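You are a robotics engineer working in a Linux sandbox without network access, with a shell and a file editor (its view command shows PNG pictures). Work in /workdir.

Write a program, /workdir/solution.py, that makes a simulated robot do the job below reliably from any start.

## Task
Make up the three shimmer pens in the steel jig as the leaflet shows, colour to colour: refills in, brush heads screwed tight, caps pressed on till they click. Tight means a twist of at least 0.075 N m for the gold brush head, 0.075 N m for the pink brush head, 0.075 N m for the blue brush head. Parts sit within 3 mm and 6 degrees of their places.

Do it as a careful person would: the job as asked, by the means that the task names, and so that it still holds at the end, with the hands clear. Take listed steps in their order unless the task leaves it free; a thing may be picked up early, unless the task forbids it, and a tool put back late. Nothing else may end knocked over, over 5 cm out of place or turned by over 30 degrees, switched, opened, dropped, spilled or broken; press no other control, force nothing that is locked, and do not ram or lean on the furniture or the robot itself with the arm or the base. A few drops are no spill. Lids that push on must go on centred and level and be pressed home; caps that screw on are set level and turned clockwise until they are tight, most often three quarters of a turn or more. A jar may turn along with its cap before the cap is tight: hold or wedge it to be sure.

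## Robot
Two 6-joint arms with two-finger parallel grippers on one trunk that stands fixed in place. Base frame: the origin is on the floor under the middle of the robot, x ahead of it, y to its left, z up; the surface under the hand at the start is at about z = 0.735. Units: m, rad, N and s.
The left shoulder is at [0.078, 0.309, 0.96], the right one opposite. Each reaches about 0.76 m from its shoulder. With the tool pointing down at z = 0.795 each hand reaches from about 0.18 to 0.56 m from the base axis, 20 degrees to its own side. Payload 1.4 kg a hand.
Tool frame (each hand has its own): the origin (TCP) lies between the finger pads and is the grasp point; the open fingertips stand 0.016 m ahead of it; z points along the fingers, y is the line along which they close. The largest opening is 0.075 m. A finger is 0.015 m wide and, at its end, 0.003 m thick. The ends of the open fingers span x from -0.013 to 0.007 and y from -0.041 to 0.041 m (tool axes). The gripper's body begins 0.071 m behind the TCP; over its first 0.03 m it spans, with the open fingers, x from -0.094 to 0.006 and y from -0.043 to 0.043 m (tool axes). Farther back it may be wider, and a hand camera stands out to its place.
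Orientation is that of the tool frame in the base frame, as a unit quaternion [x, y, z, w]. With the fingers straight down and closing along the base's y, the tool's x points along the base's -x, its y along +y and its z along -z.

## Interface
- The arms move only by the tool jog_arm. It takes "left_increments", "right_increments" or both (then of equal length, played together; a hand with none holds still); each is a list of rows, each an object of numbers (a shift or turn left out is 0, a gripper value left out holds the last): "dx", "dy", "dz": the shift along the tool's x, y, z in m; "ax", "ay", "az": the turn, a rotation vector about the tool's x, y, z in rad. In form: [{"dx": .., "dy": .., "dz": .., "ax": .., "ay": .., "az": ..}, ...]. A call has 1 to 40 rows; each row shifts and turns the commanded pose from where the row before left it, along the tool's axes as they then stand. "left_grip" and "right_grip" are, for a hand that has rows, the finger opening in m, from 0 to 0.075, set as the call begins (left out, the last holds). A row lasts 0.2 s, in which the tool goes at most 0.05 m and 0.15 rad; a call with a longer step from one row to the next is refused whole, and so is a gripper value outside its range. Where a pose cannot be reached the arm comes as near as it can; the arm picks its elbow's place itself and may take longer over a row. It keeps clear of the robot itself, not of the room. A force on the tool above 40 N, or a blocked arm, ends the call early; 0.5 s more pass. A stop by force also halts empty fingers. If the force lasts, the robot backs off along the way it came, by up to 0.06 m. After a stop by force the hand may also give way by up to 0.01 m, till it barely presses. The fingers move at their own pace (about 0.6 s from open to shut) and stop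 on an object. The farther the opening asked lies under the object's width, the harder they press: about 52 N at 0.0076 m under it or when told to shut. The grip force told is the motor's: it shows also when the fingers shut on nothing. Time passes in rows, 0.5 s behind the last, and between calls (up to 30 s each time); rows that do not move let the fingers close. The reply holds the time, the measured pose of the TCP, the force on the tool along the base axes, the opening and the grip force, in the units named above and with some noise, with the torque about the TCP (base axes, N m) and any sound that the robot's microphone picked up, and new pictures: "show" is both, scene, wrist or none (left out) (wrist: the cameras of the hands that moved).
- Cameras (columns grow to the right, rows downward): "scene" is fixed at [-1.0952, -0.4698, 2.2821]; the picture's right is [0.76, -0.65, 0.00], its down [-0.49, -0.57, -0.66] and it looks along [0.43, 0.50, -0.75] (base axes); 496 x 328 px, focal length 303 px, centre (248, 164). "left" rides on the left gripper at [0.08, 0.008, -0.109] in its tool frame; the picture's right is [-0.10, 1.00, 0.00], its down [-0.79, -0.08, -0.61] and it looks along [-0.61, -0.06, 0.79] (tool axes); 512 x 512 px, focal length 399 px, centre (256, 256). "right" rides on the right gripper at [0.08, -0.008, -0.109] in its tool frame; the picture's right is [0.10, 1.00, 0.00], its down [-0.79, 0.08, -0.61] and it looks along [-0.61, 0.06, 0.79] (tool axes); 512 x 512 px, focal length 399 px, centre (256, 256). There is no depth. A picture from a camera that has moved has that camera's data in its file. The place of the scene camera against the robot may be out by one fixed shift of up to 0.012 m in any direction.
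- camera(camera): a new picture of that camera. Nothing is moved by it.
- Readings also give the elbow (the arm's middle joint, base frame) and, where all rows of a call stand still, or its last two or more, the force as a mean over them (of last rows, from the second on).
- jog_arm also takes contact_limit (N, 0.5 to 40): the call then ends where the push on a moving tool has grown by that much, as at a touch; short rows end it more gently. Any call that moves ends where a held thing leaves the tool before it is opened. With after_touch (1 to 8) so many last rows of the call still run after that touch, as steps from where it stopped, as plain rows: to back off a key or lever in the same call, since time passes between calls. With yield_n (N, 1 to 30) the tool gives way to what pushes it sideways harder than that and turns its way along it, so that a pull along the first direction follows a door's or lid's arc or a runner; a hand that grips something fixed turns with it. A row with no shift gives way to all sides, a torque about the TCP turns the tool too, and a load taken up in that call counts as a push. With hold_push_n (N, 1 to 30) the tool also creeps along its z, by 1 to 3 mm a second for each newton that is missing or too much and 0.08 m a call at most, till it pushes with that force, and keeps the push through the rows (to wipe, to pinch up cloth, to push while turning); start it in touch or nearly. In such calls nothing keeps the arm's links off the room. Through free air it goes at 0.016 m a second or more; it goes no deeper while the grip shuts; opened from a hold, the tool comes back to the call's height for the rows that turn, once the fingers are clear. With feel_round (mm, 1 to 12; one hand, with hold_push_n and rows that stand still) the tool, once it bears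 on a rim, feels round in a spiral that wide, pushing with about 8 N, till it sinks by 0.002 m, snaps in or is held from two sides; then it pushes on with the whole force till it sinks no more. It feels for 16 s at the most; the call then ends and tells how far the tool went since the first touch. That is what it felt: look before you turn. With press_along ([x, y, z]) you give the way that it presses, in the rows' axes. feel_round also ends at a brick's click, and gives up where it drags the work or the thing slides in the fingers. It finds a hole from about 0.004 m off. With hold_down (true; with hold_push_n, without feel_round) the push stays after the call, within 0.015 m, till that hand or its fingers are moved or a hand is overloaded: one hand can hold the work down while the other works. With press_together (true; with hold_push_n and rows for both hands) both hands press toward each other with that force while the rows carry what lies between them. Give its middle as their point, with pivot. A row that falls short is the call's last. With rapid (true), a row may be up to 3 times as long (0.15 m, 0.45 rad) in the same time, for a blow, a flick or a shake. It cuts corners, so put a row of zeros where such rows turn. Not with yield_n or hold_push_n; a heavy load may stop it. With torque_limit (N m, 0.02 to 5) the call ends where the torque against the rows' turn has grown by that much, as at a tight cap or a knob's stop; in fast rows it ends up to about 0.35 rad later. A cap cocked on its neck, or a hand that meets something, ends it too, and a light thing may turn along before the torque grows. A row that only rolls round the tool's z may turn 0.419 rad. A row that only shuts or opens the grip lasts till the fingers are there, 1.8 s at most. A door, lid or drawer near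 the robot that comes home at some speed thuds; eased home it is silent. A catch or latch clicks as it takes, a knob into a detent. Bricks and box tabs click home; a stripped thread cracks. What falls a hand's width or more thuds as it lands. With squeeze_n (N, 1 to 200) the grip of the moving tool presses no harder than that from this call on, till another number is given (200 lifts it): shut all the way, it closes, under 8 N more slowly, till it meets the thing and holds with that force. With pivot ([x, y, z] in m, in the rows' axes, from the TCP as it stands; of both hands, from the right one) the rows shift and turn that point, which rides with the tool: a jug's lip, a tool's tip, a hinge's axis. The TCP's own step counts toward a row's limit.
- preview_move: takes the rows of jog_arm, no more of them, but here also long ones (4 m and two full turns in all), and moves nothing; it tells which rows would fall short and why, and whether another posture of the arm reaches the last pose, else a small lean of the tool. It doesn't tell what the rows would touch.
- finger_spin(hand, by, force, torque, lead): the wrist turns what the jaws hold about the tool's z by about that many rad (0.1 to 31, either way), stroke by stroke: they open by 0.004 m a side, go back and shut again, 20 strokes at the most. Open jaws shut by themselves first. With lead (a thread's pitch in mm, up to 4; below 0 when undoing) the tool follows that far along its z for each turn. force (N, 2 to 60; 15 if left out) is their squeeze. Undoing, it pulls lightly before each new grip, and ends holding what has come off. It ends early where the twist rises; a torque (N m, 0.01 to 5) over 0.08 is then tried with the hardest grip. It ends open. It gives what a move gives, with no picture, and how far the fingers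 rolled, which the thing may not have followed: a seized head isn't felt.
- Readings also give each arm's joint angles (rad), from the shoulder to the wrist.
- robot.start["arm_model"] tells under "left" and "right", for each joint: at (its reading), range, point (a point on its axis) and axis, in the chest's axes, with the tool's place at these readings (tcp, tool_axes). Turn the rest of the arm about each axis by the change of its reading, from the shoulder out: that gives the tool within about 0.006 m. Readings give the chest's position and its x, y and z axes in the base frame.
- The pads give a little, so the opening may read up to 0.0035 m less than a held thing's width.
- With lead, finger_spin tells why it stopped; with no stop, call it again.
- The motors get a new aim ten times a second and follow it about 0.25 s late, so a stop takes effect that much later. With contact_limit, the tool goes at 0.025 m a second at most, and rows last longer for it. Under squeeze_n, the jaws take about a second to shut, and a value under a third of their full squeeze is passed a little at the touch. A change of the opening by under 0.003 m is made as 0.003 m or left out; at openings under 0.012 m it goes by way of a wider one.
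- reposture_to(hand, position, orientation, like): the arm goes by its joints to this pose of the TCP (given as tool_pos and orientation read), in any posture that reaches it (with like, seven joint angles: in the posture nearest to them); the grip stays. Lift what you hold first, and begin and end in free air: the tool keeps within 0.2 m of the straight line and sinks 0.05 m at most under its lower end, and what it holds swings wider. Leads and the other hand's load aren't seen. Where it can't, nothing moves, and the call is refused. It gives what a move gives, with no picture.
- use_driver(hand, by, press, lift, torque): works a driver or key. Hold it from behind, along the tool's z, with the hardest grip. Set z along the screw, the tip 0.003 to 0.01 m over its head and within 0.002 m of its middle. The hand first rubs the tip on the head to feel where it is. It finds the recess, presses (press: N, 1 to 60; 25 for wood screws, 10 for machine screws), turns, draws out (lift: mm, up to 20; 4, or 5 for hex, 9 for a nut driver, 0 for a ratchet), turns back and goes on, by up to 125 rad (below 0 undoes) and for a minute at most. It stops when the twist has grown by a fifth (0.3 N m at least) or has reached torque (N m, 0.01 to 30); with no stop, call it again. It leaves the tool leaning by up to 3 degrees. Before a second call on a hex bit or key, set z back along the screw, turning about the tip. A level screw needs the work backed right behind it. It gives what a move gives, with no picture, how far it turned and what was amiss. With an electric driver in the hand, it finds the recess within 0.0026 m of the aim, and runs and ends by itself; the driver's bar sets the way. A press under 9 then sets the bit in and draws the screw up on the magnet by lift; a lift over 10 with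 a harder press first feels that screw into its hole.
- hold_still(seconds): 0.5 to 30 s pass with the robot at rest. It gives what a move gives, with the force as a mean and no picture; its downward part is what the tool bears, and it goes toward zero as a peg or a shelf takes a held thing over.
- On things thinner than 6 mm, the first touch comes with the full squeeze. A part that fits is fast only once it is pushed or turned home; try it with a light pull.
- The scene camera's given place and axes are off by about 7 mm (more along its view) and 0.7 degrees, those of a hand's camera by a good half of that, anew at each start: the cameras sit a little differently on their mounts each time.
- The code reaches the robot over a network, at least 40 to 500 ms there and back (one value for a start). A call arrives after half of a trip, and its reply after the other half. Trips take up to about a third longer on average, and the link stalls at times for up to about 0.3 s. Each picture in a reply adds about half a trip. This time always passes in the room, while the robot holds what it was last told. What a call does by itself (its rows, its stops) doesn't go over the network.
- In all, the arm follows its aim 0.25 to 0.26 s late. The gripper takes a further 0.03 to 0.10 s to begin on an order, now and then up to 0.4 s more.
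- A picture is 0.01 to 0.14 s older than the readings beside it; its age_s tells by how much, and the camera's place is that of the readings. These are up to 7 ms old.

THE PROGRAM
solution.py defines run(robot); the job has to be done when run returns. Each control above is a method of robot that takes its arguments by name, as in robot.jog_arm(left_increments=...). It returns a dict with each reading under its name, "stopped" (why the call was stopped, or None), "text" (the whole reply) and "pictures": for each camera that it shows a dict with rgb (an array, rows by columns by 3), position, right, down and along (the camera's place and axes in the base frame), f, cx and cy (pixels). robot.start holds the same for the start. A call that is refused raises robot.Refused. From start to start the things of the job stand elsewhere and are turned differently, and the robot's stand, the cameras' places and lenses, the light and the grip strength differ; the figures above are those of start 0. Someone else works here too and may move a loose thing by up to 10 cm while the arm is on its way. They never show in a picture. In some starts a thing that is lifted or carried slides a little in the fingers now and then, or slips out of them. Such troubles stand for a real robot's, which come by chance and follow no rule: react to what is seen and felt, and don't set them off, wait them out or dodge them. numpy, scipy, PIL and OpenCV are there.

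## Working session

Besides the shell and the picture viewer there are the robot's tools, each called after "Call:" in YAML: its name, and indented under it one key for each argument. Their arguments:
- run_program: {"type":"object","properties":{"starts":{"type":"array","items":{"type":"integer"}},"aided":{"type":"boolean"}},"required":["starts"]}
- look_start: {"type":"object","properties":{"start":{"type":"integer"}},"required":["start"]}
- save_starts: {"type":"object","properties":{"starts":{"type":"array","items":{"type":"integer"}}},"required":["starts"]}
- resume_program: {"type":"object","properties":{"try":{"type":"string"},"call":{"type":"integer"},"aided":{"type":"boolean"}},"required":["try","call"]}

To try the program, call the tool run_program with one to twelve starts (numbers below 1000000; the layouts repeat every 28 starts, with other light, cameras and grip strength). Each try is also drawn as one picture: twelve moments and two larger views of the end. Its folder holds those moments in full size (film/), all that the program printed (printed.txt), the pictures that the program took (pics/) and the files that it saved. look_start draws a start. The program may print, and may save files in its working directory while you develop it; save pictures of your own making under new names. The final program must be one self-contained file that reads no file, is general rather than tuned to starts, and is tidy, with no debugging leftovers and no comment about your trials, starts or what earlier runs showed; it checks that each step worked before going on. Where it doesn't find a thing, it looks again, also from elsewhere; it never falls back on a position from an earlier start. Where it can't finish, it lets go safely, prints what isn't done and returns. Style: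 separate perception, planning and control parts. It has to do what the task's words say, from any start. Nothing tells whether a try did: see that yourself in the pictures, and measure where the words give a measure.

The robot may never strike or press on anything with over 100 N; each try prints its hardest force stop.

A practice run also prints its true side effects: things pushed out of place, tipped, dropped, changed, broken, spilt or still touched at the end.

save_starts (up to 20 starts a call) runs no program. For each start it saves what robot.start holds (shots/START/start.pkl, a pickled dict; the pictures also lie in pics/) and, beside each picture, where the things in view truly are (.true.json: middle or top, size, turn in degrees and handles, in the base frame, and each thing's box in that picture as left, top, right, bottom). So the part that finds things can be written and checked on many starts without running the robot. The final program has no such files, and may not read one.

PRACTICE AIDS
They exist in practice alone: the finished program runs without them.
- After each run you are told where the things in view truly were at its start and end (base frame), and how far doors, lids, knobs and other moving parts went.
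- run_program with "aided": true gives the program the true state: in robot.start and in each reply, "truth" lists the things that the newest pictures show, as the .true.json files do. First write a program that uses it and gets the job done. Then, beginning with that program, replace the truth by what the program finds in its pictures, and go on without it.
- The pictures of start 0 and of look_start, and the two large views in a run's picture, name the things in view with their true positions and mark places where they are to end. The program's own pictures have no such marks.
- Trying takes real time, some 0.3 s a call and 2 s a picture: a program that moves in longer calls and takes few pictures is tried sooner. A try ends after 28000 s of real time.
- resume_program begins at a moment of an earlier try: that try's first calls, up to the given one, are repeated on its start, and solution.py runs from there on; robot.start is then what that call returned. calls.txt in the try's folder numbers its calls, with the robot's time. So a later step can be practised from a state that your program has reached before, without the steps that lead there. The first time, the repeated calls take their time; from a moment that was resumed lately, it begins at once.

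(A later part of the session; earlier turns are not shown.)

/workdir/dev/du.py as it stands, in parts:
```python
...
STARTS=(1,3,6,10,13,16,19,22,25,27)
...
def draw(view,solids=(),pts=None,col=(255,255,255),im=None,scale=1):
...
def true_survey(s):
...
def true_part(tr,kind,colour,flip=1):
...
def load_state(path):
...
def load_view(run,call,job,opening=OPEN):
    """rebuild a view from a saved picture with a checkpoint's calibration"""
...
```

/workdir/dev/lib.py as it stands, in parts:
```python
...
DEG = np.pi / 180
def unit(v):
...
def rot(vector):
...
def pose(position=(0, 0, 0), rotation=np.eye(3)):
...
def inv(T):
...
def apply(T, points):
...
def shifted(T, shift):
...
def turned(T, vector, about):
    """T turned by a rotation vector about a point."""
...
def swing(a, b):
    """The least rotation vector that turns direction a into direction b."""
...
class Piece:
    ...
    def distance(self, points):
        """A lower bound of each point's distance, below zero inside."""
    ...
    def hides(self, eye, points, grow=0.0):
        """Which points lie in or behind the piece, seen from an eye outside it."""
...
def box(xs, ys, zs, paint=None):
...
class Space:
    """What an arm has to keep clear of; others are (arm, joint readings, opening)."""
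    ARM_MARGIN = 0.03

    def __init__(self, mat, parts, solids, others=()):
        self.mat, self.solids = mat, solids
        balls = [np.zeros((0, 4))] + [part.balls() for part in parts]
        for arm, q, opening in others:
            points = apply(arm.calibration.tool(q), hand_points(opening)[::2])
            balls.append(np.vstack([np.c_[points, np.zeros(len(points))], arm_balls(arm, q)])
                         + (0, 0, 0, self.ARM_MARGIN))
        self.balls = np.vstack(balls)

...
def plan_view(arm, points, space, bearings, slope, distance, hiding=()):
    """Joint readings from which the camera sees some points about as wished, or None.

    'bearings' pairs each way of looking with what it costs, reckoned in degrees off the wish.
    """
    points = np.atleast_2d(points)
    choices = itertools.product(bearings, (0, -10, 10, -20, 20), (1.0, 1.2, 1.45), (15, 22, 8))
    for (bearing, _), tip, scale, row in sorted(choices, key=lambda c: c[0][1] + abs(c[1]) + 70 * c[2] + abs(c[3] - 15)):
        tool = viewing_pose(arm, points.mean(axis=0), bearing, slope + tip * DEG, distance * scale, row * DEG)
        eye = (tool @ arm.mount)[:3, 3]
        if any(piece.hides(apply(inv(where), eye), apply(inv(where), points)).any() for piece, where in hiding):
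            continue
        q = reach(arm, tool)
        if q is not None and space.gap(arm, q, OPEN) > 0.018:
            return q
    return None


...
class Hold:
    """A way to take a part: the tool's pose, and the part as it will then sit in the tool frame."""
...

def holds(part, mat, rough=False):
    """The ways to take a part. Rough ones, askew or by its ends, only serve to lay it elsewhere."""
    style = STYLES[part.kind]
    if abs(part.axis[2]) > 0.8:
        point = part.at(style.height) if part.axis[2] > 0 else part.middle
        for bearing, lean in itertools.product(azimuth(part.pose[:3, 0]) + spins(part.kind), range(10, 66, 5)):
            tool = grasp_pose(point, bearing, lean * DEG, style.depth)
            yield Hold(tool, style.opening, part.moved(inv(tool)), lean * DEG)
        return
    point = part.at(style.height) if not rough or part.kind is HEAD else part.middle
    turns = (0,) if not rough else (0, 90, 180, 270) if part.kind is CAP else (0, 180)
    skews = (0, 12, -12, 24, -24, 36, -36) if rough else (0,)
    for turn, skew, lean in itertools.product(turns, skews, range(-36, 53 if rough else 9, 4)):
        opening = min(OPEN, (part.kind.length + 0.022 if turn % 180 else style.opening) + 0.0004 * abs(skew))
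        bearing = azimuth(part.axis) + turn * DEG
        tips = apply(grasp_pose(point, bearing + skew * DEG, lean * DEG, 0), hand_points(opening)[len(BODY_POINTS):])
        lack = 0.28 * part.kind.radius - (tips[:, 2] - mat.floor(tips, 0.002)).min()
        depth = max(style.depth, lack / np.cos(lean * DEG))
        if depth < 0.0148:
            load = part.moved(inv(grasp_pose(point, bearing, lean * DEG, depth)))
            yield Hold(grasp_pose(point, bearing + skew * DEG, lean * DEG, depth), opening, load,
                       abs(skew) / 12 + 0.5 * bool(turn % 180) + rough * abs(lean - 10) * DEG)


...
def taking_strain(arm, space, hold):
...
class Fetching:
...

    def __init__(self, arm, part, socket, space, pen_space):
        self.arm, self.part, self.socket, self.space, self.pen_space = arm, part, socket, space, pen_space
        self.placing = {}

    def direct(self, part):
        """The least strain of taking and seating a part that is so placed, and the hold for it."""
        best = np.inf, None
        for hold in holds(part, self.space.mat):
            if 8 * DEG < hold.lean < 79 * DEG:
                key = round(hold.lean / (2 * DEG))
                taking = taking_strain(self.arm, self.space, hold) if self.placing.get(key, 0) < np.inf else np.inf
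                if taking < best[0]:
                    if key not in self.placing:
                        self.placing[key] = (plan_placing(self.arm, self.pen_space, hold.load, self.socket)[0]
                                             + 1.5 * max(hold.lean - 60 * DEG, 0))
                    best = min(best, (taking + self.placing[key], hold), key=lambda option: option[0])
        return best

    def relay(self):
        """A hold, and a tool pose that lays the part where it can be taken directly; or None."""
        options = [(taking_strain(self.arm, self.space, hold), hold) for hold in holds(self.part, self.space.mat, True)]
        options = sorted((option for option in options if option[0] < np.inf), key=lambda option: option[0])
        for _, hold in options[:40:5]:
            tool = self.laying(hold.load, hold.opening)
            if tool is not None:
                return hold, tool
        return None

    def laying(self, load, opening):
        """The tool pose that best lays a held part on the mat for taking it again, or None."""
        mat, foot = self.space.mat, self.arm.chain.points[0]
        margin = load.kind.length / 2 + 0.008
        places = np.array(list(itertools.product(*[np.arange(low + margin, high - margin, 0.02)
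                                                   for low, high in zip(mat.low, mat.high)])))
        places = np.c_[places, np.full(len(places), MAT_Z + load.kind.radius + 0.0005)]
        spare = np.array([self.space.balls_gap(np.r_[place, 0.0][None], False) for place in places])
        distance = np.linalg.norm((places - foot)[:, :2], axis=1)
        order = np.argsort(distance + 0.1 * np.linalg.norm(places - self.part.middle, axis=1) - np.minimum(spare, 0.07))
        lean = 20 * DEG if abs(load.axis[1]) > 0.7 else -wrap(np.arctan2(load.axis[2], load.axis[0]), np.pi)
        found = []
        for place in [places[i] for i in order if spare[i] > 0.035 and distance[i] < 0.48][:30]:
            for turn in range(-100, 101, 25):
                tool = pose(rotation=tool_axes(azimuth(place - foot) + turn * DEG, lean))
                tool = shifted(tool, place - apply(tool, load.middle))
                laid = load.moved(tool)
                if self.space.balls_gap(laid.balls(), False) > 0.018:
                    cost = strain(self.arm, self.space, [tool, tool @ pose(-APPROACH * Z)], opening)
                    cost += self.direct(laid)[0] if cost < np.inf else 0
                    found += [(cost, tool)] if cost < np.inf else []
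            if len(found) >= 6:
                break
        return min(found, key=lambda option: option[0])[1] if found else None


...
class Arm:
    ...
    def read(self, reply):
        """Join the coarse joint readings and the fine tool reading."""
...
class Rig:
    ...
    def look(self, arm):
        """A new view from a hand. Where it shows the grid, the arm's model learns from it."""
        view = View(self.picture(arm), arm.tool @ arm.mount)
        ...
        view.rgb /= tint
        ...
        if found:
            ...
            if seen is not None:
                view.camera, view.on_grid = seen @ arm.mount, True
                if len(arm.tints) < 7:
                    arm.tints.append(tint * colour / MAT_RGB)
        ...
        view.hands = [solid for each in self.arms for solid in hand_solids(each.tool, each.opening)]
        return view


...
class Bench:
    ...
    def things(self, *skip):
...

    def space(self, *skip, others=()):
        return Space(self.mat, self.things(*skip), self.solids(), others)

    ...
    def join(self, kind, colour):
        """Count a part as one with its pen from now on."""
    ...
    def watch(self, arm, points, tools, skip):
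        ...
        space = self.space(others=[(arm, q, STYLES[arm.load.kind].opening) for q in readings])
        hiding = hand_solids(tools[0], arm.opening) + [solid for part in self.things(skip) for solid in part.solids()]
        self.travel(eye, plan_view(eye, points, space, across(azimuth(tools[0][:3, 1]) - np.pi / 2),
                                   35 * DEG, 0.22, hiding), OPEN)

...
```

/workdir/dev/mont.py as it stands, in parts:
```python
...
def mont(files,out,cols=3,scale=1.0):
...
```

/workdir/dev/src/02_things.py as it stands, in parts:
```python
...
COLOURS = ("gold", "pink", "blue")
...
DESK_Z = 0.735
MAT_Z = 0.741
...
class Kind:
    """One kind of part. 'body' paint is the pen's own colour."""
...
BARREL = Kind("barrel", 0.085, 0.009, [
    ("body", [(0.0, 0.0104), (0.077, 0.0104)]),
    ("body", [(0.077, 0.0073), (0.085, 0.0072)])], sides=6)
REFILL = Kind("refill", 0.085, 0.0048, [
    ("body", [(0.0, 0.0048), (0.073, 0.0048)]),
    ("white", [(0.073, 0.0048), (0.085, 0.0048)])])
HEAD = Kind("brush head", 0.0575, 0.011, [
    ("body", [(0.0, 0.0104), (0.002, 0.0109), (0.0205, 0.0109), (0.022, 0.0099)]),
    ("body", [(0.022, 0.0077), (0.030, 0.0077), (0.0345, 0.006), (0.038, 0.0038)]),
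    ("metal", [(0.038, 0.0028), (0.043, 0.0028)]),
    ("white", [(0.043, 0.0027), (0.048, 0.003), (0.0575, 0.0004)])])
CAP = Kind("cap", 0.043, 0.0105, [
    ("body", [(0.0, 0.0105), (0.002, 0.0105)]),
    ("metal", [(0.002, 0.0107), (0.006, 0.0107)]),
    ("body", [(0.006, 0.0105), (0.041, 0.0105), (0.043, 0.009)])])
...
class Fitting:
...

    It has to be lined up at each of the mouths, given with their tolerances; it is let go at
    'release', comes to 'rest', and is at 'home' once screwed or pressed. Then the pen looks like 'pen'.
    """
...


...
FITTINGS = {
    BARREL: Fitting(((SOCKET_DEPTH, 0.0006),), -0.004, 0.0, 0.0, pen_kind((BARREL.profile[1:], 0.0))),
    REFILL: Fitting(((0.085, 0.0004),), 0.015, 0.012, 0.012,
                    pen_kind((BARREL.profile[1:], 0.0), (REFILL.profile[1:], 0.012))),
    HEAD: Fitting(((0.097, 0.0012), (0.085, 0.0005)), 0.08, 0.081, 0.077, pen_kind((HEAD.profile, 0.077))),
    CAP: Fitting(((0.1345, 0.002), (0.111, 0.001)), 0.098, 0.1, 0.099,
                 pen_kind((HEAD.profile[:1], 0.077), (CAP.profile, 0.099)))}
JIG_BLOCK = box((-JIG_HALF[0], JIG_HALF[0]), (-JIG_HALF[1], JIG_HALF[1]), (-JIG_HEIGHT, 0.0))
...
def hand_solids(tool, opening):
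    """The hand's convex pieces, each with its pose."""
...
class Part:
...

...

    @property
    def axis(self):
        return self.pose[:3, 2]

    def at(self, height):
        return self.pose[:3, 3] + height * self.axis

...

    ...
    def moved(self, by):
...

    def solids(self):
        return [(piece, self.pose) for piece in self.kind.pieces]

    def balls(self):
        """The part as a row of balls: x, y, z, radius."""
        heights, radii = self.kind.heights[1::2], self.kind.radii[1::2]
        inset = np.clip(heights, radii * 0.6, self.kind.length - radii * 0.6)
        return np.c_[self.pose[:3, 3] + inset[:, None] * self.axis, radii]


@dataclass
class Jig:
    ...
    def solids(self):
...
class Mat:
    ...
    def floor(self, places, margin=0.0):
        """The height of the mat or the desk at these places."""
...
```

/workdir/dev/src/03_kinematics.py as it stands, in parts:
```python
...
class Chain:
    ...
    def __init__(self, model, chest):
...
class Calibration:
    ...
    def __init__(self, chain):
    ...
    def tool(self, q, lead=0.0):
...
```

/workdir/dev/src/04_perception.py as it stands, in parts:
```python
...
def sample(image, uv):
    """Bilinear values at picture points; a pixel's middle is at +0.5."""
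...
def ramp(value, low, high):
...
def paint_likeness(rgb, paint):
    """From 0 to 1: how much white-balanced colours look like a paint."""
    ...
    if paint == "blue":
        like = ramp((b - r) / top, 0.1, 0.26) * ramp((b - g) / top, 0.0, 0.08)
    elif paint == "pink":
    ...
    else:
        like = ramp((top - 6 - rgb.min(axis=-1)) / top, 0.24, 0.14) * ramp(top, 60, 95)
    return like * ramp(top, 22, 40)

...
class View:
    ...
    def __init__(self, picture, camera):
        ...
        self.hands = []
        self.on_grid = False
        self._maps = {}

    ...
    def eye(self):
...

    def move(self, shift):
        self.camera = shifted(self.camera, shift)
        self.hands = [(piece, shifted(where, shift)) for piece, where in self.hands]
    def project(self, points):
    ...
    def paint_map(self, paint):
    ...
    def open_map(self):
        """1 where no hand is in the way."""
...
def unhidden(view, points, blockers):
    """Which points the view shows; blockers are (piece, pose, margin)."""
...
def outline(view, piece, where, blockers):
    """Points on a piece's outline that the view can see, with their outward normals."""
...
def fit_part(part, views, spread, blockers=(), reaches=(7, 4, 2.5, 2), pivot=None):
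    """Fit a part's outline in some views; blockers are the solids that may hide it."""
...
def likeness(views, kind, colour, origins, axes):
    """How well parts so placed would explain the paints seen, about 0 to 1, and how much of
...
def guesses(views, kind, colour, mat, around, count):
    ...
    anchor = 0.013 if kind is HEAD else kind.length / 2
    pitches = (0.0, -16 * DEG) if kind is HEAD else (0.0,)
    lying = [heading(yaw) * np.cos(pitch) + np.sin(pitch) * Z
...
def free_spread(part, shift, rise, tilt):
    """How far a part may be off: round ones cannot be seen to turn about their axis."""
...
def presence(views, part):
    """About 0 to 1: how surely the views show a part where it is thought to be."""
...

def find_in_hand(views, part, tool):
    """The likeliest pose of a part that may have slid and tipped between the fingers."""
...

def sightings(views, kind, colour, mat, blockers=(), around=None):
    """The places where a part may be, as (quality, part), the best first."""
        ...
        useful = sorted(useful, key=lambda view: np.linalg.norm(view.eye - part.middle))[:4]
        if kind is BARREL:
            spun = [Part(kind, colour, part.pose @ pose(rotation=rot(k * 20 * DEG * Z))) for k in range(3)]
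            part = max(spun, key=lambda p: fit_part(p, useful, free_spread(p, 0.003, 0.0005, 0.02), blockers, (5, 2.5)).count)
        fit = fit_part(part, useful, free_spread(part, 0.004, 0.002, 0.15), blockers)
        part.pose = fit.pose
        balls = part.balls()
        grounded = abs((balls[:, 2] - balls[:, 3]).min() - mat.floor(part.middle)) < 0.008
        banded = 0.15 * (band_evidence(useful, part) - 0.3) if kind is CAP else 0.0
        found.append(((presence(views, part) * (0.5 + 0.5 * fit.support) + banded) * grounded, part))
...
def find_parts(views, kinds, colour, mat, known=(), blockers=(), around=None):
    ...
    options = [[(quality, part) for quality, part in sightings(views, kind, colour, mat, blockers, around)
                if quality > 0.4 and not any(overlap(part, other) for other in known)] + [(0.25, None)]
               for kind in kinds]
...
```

```bash
cd /workdir/dev && cat > t30.py <<'P'
from du import *
from mont import mont
run='/workdir/runs/030_start1'; job=load_state(run+'/state_survey.pkl')
ims=[];ims2=[]
for call in (428,432,27,31,35,39):
    v=load_view(run,call,job); p=Part(REFILL,'blue',pose((0.5555,0.190,0.741)))
    f=fit_part(p,[v],free_spread(p,0.002,0.001,0.02)); p.pose=f.pose
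    print(call,v.on_grid,presence([v],p),f.support,np.linalg.norm(v.eye-p.middle))
    c=tuple(v.project(p.at(0.055))*4)
    ims.append(cv2.getRectSubPix(draw(v,p.solids(),scale=4),(260,400),c))
    m=np.dstack([v.paint_map('blue'),v.paint_map('white'),v.paint_map('white')*0])*255
    ims2.append(cv2.getRectSubPix(cv2.resize(m.astype('u1'),None,fx=4,fy=4),(260,400),c))
mont(ims+ims2,'/tmp/m.png',6)
P
python3 t30.py
```

```text
428 True 0.3918283956685641 0.21359223300970873 0.231090396787991
432 True 0.5499658035933492 0.22115384615384615 0.22848180175227872
27 True 0.5327531517720624 0.32653061224489793 0.27633358341756925
31 True 0.3098263731375659 0.1568627450980392 0.33339332711210595
35 True 0.654606838837565 0.43902439024390244 0.3173844250972788
39 True 0.3680832070271244 0.425531914893617 0.4199929890252128
```

View /tmp/m.png

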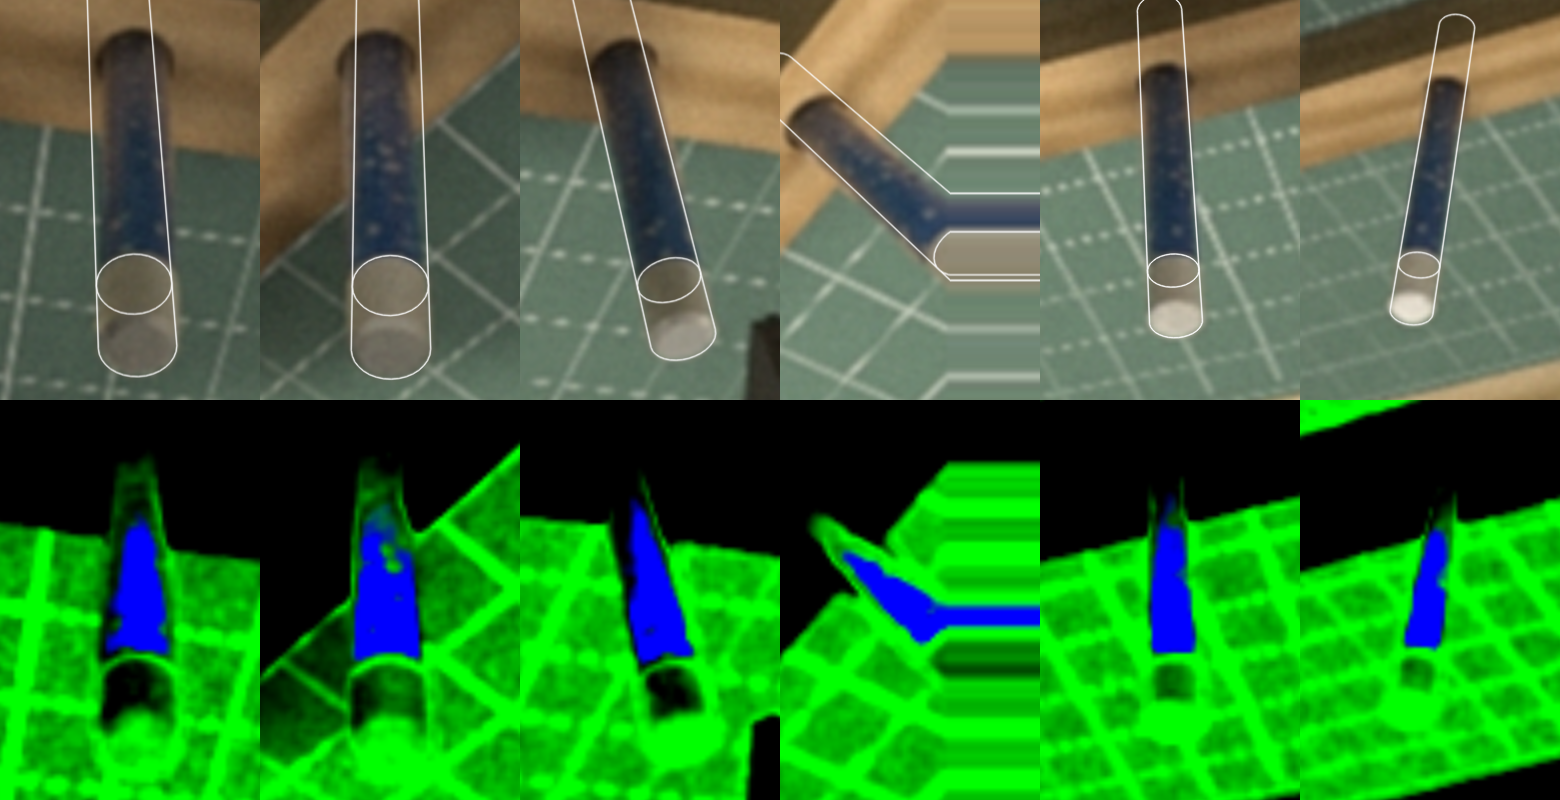

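```bash
cd /workdir/dev && cat > t31.py <<'P'
from du import *
from collections import defaultdict
S=defaultdict(list)
for s in STARTS:
    V,tr=true_survey(s); y0=tr['steel pen jig']['centre'][1]
    parts=[true_part(tr,k,c) for k in (BARREL,REFILL) for c in COLOURS]
    for v in V['left'][2:]:
        if not v.on_grid: continue
        img=cv2.GaussianBlur(v.rgb,(0,0),0.7)
        for p in parts:
            if np.linalg.norm(v.eye-p.middle)>0.38: continue
            bl=[(*so,0.002) for o in parts if o is not p for so in o.solids()]+[(*h,0.002) for h in v.hands]
            side=unit(np.cross(p.axis,v.eye-p.middle)); front=np.cross(side,p.axis)
            for name,hs,offs in ((p.colour+p.kind.name,np.arange(0.028,0.068,0.004),(-0.6,0,0.6)),)+((('white',np.array([0.077,0.08,0.083]),(-0.4,0,0.4)),) if p.kind is REFILL else ()):
                P=np.array([p.at(h)+p.kind.radius*(o*side+np.sqrt(1-o*o)*front) for h in hs for o in offs]); ok=unhidden(v,P,bl)
                if ok.any(): S[name].append(sample(img,v.project(P[ok])))
        rng=np.random.default_rng(0)
        allp=parts+[true_part(tr,k,c) for k in (HEAD,CAP) for c in COLOURS]
        bl=[(*so,0.008) for o in allp for so in o.solids()]+[(*h,0.004) for h in v.hands]
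        jig=(JIG_BLOCK,pose((0.505,y0,0.771)),0.003); racks=[(box((x-.022,x+.022),(y0+.12,y0+.32),(.74,.766)),np.eye(4),0.0) for x in (0.47,0.57)]
        for name,lo,hi,z,b in (('mat',(0.4,y0-0.3),(0.71,y0+0.33),MAT_Z,bl+[jig]+racks),('desk',(0.28,-0.3),(0.38,0.5),DESK_Z,bl+[jig]),('jig',(0.52,y0-0.09),(0.535,y0+0.09),0.771,bl)):
            P=np.c_[rng.uniform(lo,hi,(400,2)),np.full(400,z)]; ok=unhidden(v,P,b)
            if ok.any(): S[name].append(sample(img,v.project(P[ok])))
        hm=1-v.open_map(); hm=cv2.erode(hm,np.ones((25,25)))>0; hm[:15]=hm[-15:]=0; hm[:,:15]=hm[:,-15:]=0; S['hand'].append(img[hm][::50])
pickle.dump({k:np.vstack(x) for k,x in S.items()},open('paints.pkl','wb'))
P
python3 t31.py; cat > t32.py <<'P'
from du import *
S=pickle.load(open('paints.pkl','rb'))
for k,c in sorted(S.items()):
    r,g,b=c.T; top=c.max(1)+6; pc=lambda x:' '.join('%5.2f'%v for v in np.percentile(x,[2,10,50,90,98]))
    print('%-11s'%k,'b-r',pc((b-r)/top),'| b-g',pc((b-g)/top),'| r-g',pc((r-g)/top),'| top',np.percentile(top,[2,50,98]).round(),' '.join('%s %.2f'%(p[0],paint_likeness(c,p).mean()) for p in ('gold','pink','blue','white')))
P
python3 t32.py
```

```text
bluebarrel  b-r  0.06  0.26  0.49  0.56  0.59 | b-g  0.08  0.16  0.25  0.31  0.33 | r-g -0.28 -0.27 -0.24 -0.08  0.02 | top [ 49.  82. 105.] g 0.00 p 0.00 b 0.94 w 0.01
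bluerefill  b-r -0.20 -0.10  0.25  0.45  0.49 | b-g -0.10 -0.04  0.13  0.24  0.27 | r-g -0.24 -0.21 -0.12  0.06  0.11 | top [55. 77. 94.] g 0.00 p 0.00 b 0.61 w 0.13
desk        b-r -0.44 -0.42 -0.36 -0.32 -0.27 | b-g -0.28 -0.27 -0.23 -0.21 -0.20 | r-g  0.06  0.10  0.13  0.16  0.17 | top [160. 218. 250.] g 0.00 p 0.00 b 0.00 w 0.00
goldbarrel  b-r -0.80 -0.76 -0.71 -0.62 -0.55 | b-g -0.54 -0.51 -0.46 -0.41 -0.36 | r-g  0.18  0.21  0.24  0.27  0.29 | top [ 72.  96. 125.] g 0.97 p 0.00 b 0.00 w 0.00
goldrefill  b-r -0.72 -0.70 -0.64 -0.56 -0.52 | b-g -0.49 -0.47 -0.42 -0.38 -0.36 | r-g  0.10  0.13  0.20  0.29  0.30 | top [ 81. 106. 138.] g 0.94 p 0.00 b 0.00 w 0.00
hand        b-r -0.41 -0.37 -0.26 -0.09 -0.06 | b-g -0.26 -0.23 -0.17 -0.06 -0.04 | r-g  0.01  0.03  0.09  0.14  0.16 | top [ 17.  47. 183.] g 0.00 p 0.00 b 0.00 w 0.09
jig         b-r -0.13 -0.13 -0.12 -0.10 -0.09 | b-g -0.10 -0.09 -0.08 -0.07 -0.07 | r-g  0.01  0.02  0.04  0.04  0.05 | top [117. 139. 161.] g 0.00 p 0.00 b 0.00 w 1.00
mat         b-r -0.02 -0.01  0.01  0.02  0.03 | b-g -0.16 -0.15 -0.14 -0.13 -0.11 | r-g -0.18 -0.17 -0.16 -0.12 -0.10 | top [ 81. 140. 171.] g 0.00 p 0.00 b 0.00 w 0.83
pinkbarrel  b-r -0.53 -0.48 -0.43 -0.39 -0.36 | b-g -0.07 -0.04  0.01  0.04  0.06 | r-g  0.36  0.40  0.44  0.48  0.50 | top [ 79. 113. 145.] g 0.00 p 1.00 b 0.00 w 0.00
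pinkrefill  b-r -0.56 -0.54 -0.43 -0.36 -0.33 | b-g -0.13 -0.11 -0.03  0.03  0.04 | r-g  0.32  0.35  0.41  0.45  0.47 | top [ 91. 114. 143.] g 0.00 p 0.94 b 0.00 w 0.00
white       b-r -0.23 -0.21 -0.18 -0.16 -0.15 | b-g -0.16 -0.15 -0.13 -0.12 -0.11 | r-g  0.03  0.03  0.05  0.07  0.08 | top [120. 143. 164.] g 0.00 p 0.00 b 0.00 w 0.55
```

```bash
cd /workdir && python3 - <<'P'
import re
def edit(f,*pairs):
    s=open(f).read()
    for a,b in pairs:
        assert s.count(a)==1,(f,s.count(a),a)
        s=s.replace(a,b)
    open(f,'w').write(s)
open('dev/ed.py','w').write('''def edit(f,*pairs):
    f=[g for g in __import__('glob').glob('/workdir/dev/src/'+f+'*')][0] if '/' not in f else f
    s=open(f).read()
    for a,b in pairs:
        assert s.count(a)==1,(f,s.count(a),a)
        s=s.replace(a,b)
    open(f,'w').write(s)
def between(f,start,end,new):
    """replace from the line starting with start up to (not including) end"""
    f=[g for g in __import__('glob').glob('/workdir/dev/src/'+f+'*')][0] if '/' not in f else f
    s=open(f).read(); assert s.count(start)==1,(start,s.count(start))
    i=s.index(start); j=s.index(end,i+len(start)) if end else len(s)
    open(f,'w').write(s[:i]+new+s[j:])
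''')
P
cd dev && python3 - <<'P'
from ed import *
edit('04',
("like = ramp((b - r) / top, 0.1, 0.26) * ramp((b - g) / top, 0.0, 0.08)","like = ramp((b - r) / top, -0.12, 0.08) * ramp((b - g) / top, -0.04, 0.08)"),
("like = ramp((top - 6 - rgb.min(axis=-1)) / top, 0.24, 0.14) * ramp(top, 60, 95)",
 "like = ramp(np.abs((b - r) / top + 0.1), 0.23, 0.15) * ramp((r - g) / top, -0.08, -0.02) * ramp(top, 60, 95)"),
("        self.on_grid = False\n","        self.doubt = np.inf\n"),
("    def move(self, shift):\n","    @property\n    def on_grid(self):\n        return self.doubt < np.inf\n\n    def move(self, shift):\n"),
("""        grounded = abs((balls[:, 2] - balls[:, 3]).min() - mat.floor(part.middle)) < 0.008
""","""        grounded = (abs((balls[:, 2] - balls[:, 3]).min() - mat.floor(part.middle)) < 0.008
                    and all(piece.distance(apply(inv(where), balls[:, :3])).min() > 0 for piece, where in blockers))
"""),
("""        if kind is BARREL:
            spun = [Part(kind, colour, part.pose @ pose(rotation=rot(k * 20 * DEG * Z))) for k in range(3)]
            part = max(spun, key=lambda p: fit_part(p, useful, free_spread(p, 0.003, 0.0005, 0.02), blockers, (5, 2.5)).count)
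        fit = fit_part(part, useful, free_spread(part, 0.004, 0.002, 0.15), blockers)
""","""        part = best_spin(part, useful, blockers)
        fit = fit_part(part, useful, free_spread(part, 0.004, 0.002, 0.15), blockers)
"""),
("if quality > 0.4 and not","if quality > 0.36 and not"))
between('04','def find_in_hand(','def sightings(','''def likeliest(views, part, pivot, turns, shifts):
    """Of all these turns about a pivot and these shifts, what the views make of a part."""
    turns, shifts = np.moveaxis(list(itertools.product(turns, shifts)), 1, 0)
    rotations = Rotation.from_rotvec(turns.copy())
    origins = pivot + rotations.apply(part.at(0) - pivot) + shifts
    score = likeness(views, part.kind, part.colour, origins, rotations.apply(part.axis.copy()))[0]
    best = np.argmax(score - 0.1 * np.linalg.norm(turns, axis=1) - 3 * np.linalg.norm(shifts, axis=1))
    return Part(part.kind, part.colour, shifted(turned(part.pose, turns[best], pivot), shifts[best]))


def find_in_hand(views, part, tool):
    """A part that may have slid and tipped between the fingers."""
    closing, pinch = tool[:3, 1], part.at((apply(tool, 0.008 * Z) - part.at(0)) @ part.axis)
    shifts = [0.002 * (i * part.axis + j * np.cross(part.axis, closing)) for i in range(-8, 9) for j in range(-4, 5)]
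    return likeliest(views, part, pinch, np.outer(np.arange(-32, 33, 4) * DEG, closing), shifts)


def find_perched(views, part):
    """A part that may have stuck, cocked or proud, on the way to its place."""
    turns = np.array(list(itertools.product(range(-30, 31, 6), range(-30, 31, 6), [0]))) * DEG
    shifts = np.array(list(itertools.product((-3, 0, 3), (-3, 0, 3), (-3, 0, 3, 6, 10, 15, 20)))) / 1000
    return likeliest(views, part, part.at(0), turns, shifts)


def best_spin(part, views, blockers):
    """A six-sided part turned about its axis to match its outline."""
    if part.kind.sides != 6:
        return part
    spun = [Part(part.kind, part.colour, part.pose @ pose(rotation=rot(turn * DEG * Z))) for turn in (0, 20, -20)]
    return max(spun, key=lambda p: fit_part(p, views, free_spread(p, 0.003, 0.0005, 0.02), blockers, (5, 2.5)).count)


''')
edit('07',
("                view.camera, view.on_grid = seen @ arm.mount, True\n","                view.camera, view.doubt = seen @ arm.mount, doubt\n"),
("        return view\n","        logview(view, arm)  # DEV\n        return view\n"))
edit('02',
("""    It has to be lined up at each of the mouths, given with their tolerances; it is let go at
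    'release', comes to 'rest',""","""    It has to be lined up at each of the mouths, given with their tolerances; it may be let go from
    'release' down, comes to 'rest',"""),
("0.0006),), -0.004, 0.0, 0.0,","0.0006),), 0.004, 0.0, 0.0,"),
("0.0004),), 0.015, 0.012, 0.012,","0.0004),), 0.025, 0.012, 0.012,"),
("0.0005)), 0.08, 0.081,","0.0005)), 0.0826, 0.081,"),
("0.001)), 0.098, 0.1,","0.001)), 0.104, 0.1,"),
("""    def solids(self):
        return [(piece, self.pose) for piece in self.kind.pieces]
""","""    def solids(self):
        return [(piece, self.pose) for piece in self.kind.pieces]

    def rests(self):
        \"\"\"How a part that is laid down so may come to rest: a head can sink on its nose.\"\"\"
        if self.kind is not HEAD:
            return [self]
        edge = self.at(0.021) - HEAD.radius * Z
        return [self, Part(HEAD, self.colour, turned(self.pose, NOSE_DOWN * unit(np.cross(Z, self.axis)), edge))]
"""),
("""CAP = Kind("cap",""","""NOSE_DOWN = 16 * DEG
CAP = Kind("cap","""))
edit('04',("(0.0, -16 * DEG) if kind is HEAD","(0.0, -NOSE_DOWN) if kind is HEAD"))
edit('05',
('''    """What an arm has to keep clear of; others are (arm, joint readings, opening)."""''',
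 '''    """What an arm has to keep clear of; others are (arm, joint readings, opening), and parts
    that lie loose may 'give' way so far."""'''),
("""others=()):
        self.mat, self.solids = mat, solids
        balls = [np.zeros((0, 4))] + [part.balls() for part in parts]""","""others=(), give=0.0):
        self.mat, self.solids = mat, solids
        balls = [np.zeros((0, 4))] + [part.balls() - (0, 0, 0, 0.0 if part.upright else give) for part in parts]"""),
("""        if any(piece.hides(apply(inv(where), eye), apply(inv(where), points)).any() for piece, where in hiding):""",
 """        if any(piece.hides(apply(inv(where), eye), apply(inv(where), points), grow).any() for piece, where, grow in hiding):"""),
("def holds(part, mat, rough=False):","def holds(part, mat, spare, rough=False):"),
('''    """The ways to take a part. Rough ones, askew or by its ends, only serve to lay it elsewhere."""''',
 '''    """The ways to take a part, the fingers coming in with so much to spare if it lies.

    Rough ones, askew or by its ends, only serve to lay it elsewhere.
    """'''),
("""            yield Hold(tool, style.opening, part.moved(inv(tool)), lean * DEG)
""","""            load = part.moved(inv(tool))
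            load.pose = turned(load.pose, swing(load.axis, load.axis * (1, 0, 1)), style.depth * Z)
            yield Hold(tool, style.opening, load, lean * DEG)
"""),
("(part.kind.length + 0.022 if turn % 180 else style.opening) + 0.0004 * abs(skew))",
 "(part.kind.length if turn % 180 else 2 * part.kind.radius) + spare + 0.0004 * abs(skew))"),
("""    def __init__(self, arm, part, socket, space, pen_space):
        self.arm, self.part, self.socket, self.space, self.pen_space = arm, part, socket, space, pen_space
""","""    def __init__(self, arm, part, socket, space, pen_space, spare):
        self.arm, self.part, self.socket, self.spare = arm, part, socket, spare
        self.space, self.pen_space = space, pen_space
"""),
("for hold in holds(part, self.space.mat):","for hold in holds(part, self.space.mat, self.spare):"),
("+ 1.5 * max(hold.lean - 60 * DEG, 0))","+ 2.5 * max(hold.lean - 60 * DEG, 0))"),
("""        options = [(taking_strain(self.arm, self.space, hold), hold) for hold in holds(self.part, self.space.mat, True)]
""","""        options = [(taking_strain(self.arm, self.space, hold), hold)
                   for hold in holds(self.part, self.space.mat, self.spare, rough=True)]
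"""),
("""                    cost += self.direct(laid)[0] if cost < np.inf else 0
""","""                    for rest in laid.rests():
                        cost += self.direct(rest)[0] if cost < np.inf else 0
"""))
edit('08',
("""    def space(self, *skip, others=()):
        return Space(self.mat, self.things(*skip), self.solids(), others)""","""    def space(self, *skip, others=(), give=0.0):
        return Space(self.mat, self.things(*skip), self.solids(), others, give)"""),
("""        hiding = hand_solids(tools[0], arm.opening) + [solid for part in self.things(skip) for solid in part.solids()]
""","""        hiding = [(*solid, 0.0) for solid in hand_solids(tools[0], arm.opening)]
        hiding += [(*solid, 0.008) for part in self.things(skip) for solid in part.solids()]
"""))
P
grep -n "on_grid" src/*.py | cut -c1-160
```

```text
src/04_perception.py:65:    def on_grid(self):
src/04_perception.py:154:def locate_on_grid(view):
src/07_control.py:197:        found = locate_on_grid(view)
src/08_bench.py:106:            views += [view for view in self.look_at(arm, (0.52, y * side, MAT_Z), turn * side, slope * DEG) if view.on_grid]
src/09_job.py:117:        trace(' pre', views[0].on_grid, 'support %.2f presence %.2f' % (fit.support, presence(views, seen)), pose_gap(part.pose, fit.pose) * 1
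src/09_job.py:173:        placed = [view for view in views if view.on_grid] or views[-1:]
src/09_job.py:325:        trace(' on pen', views[0].on_grid, self.note, '%.2f' % fit.support, 'height %.1f' % ((part.at(0) - pen.at(0))[2] * 1e3))  # DEV
```

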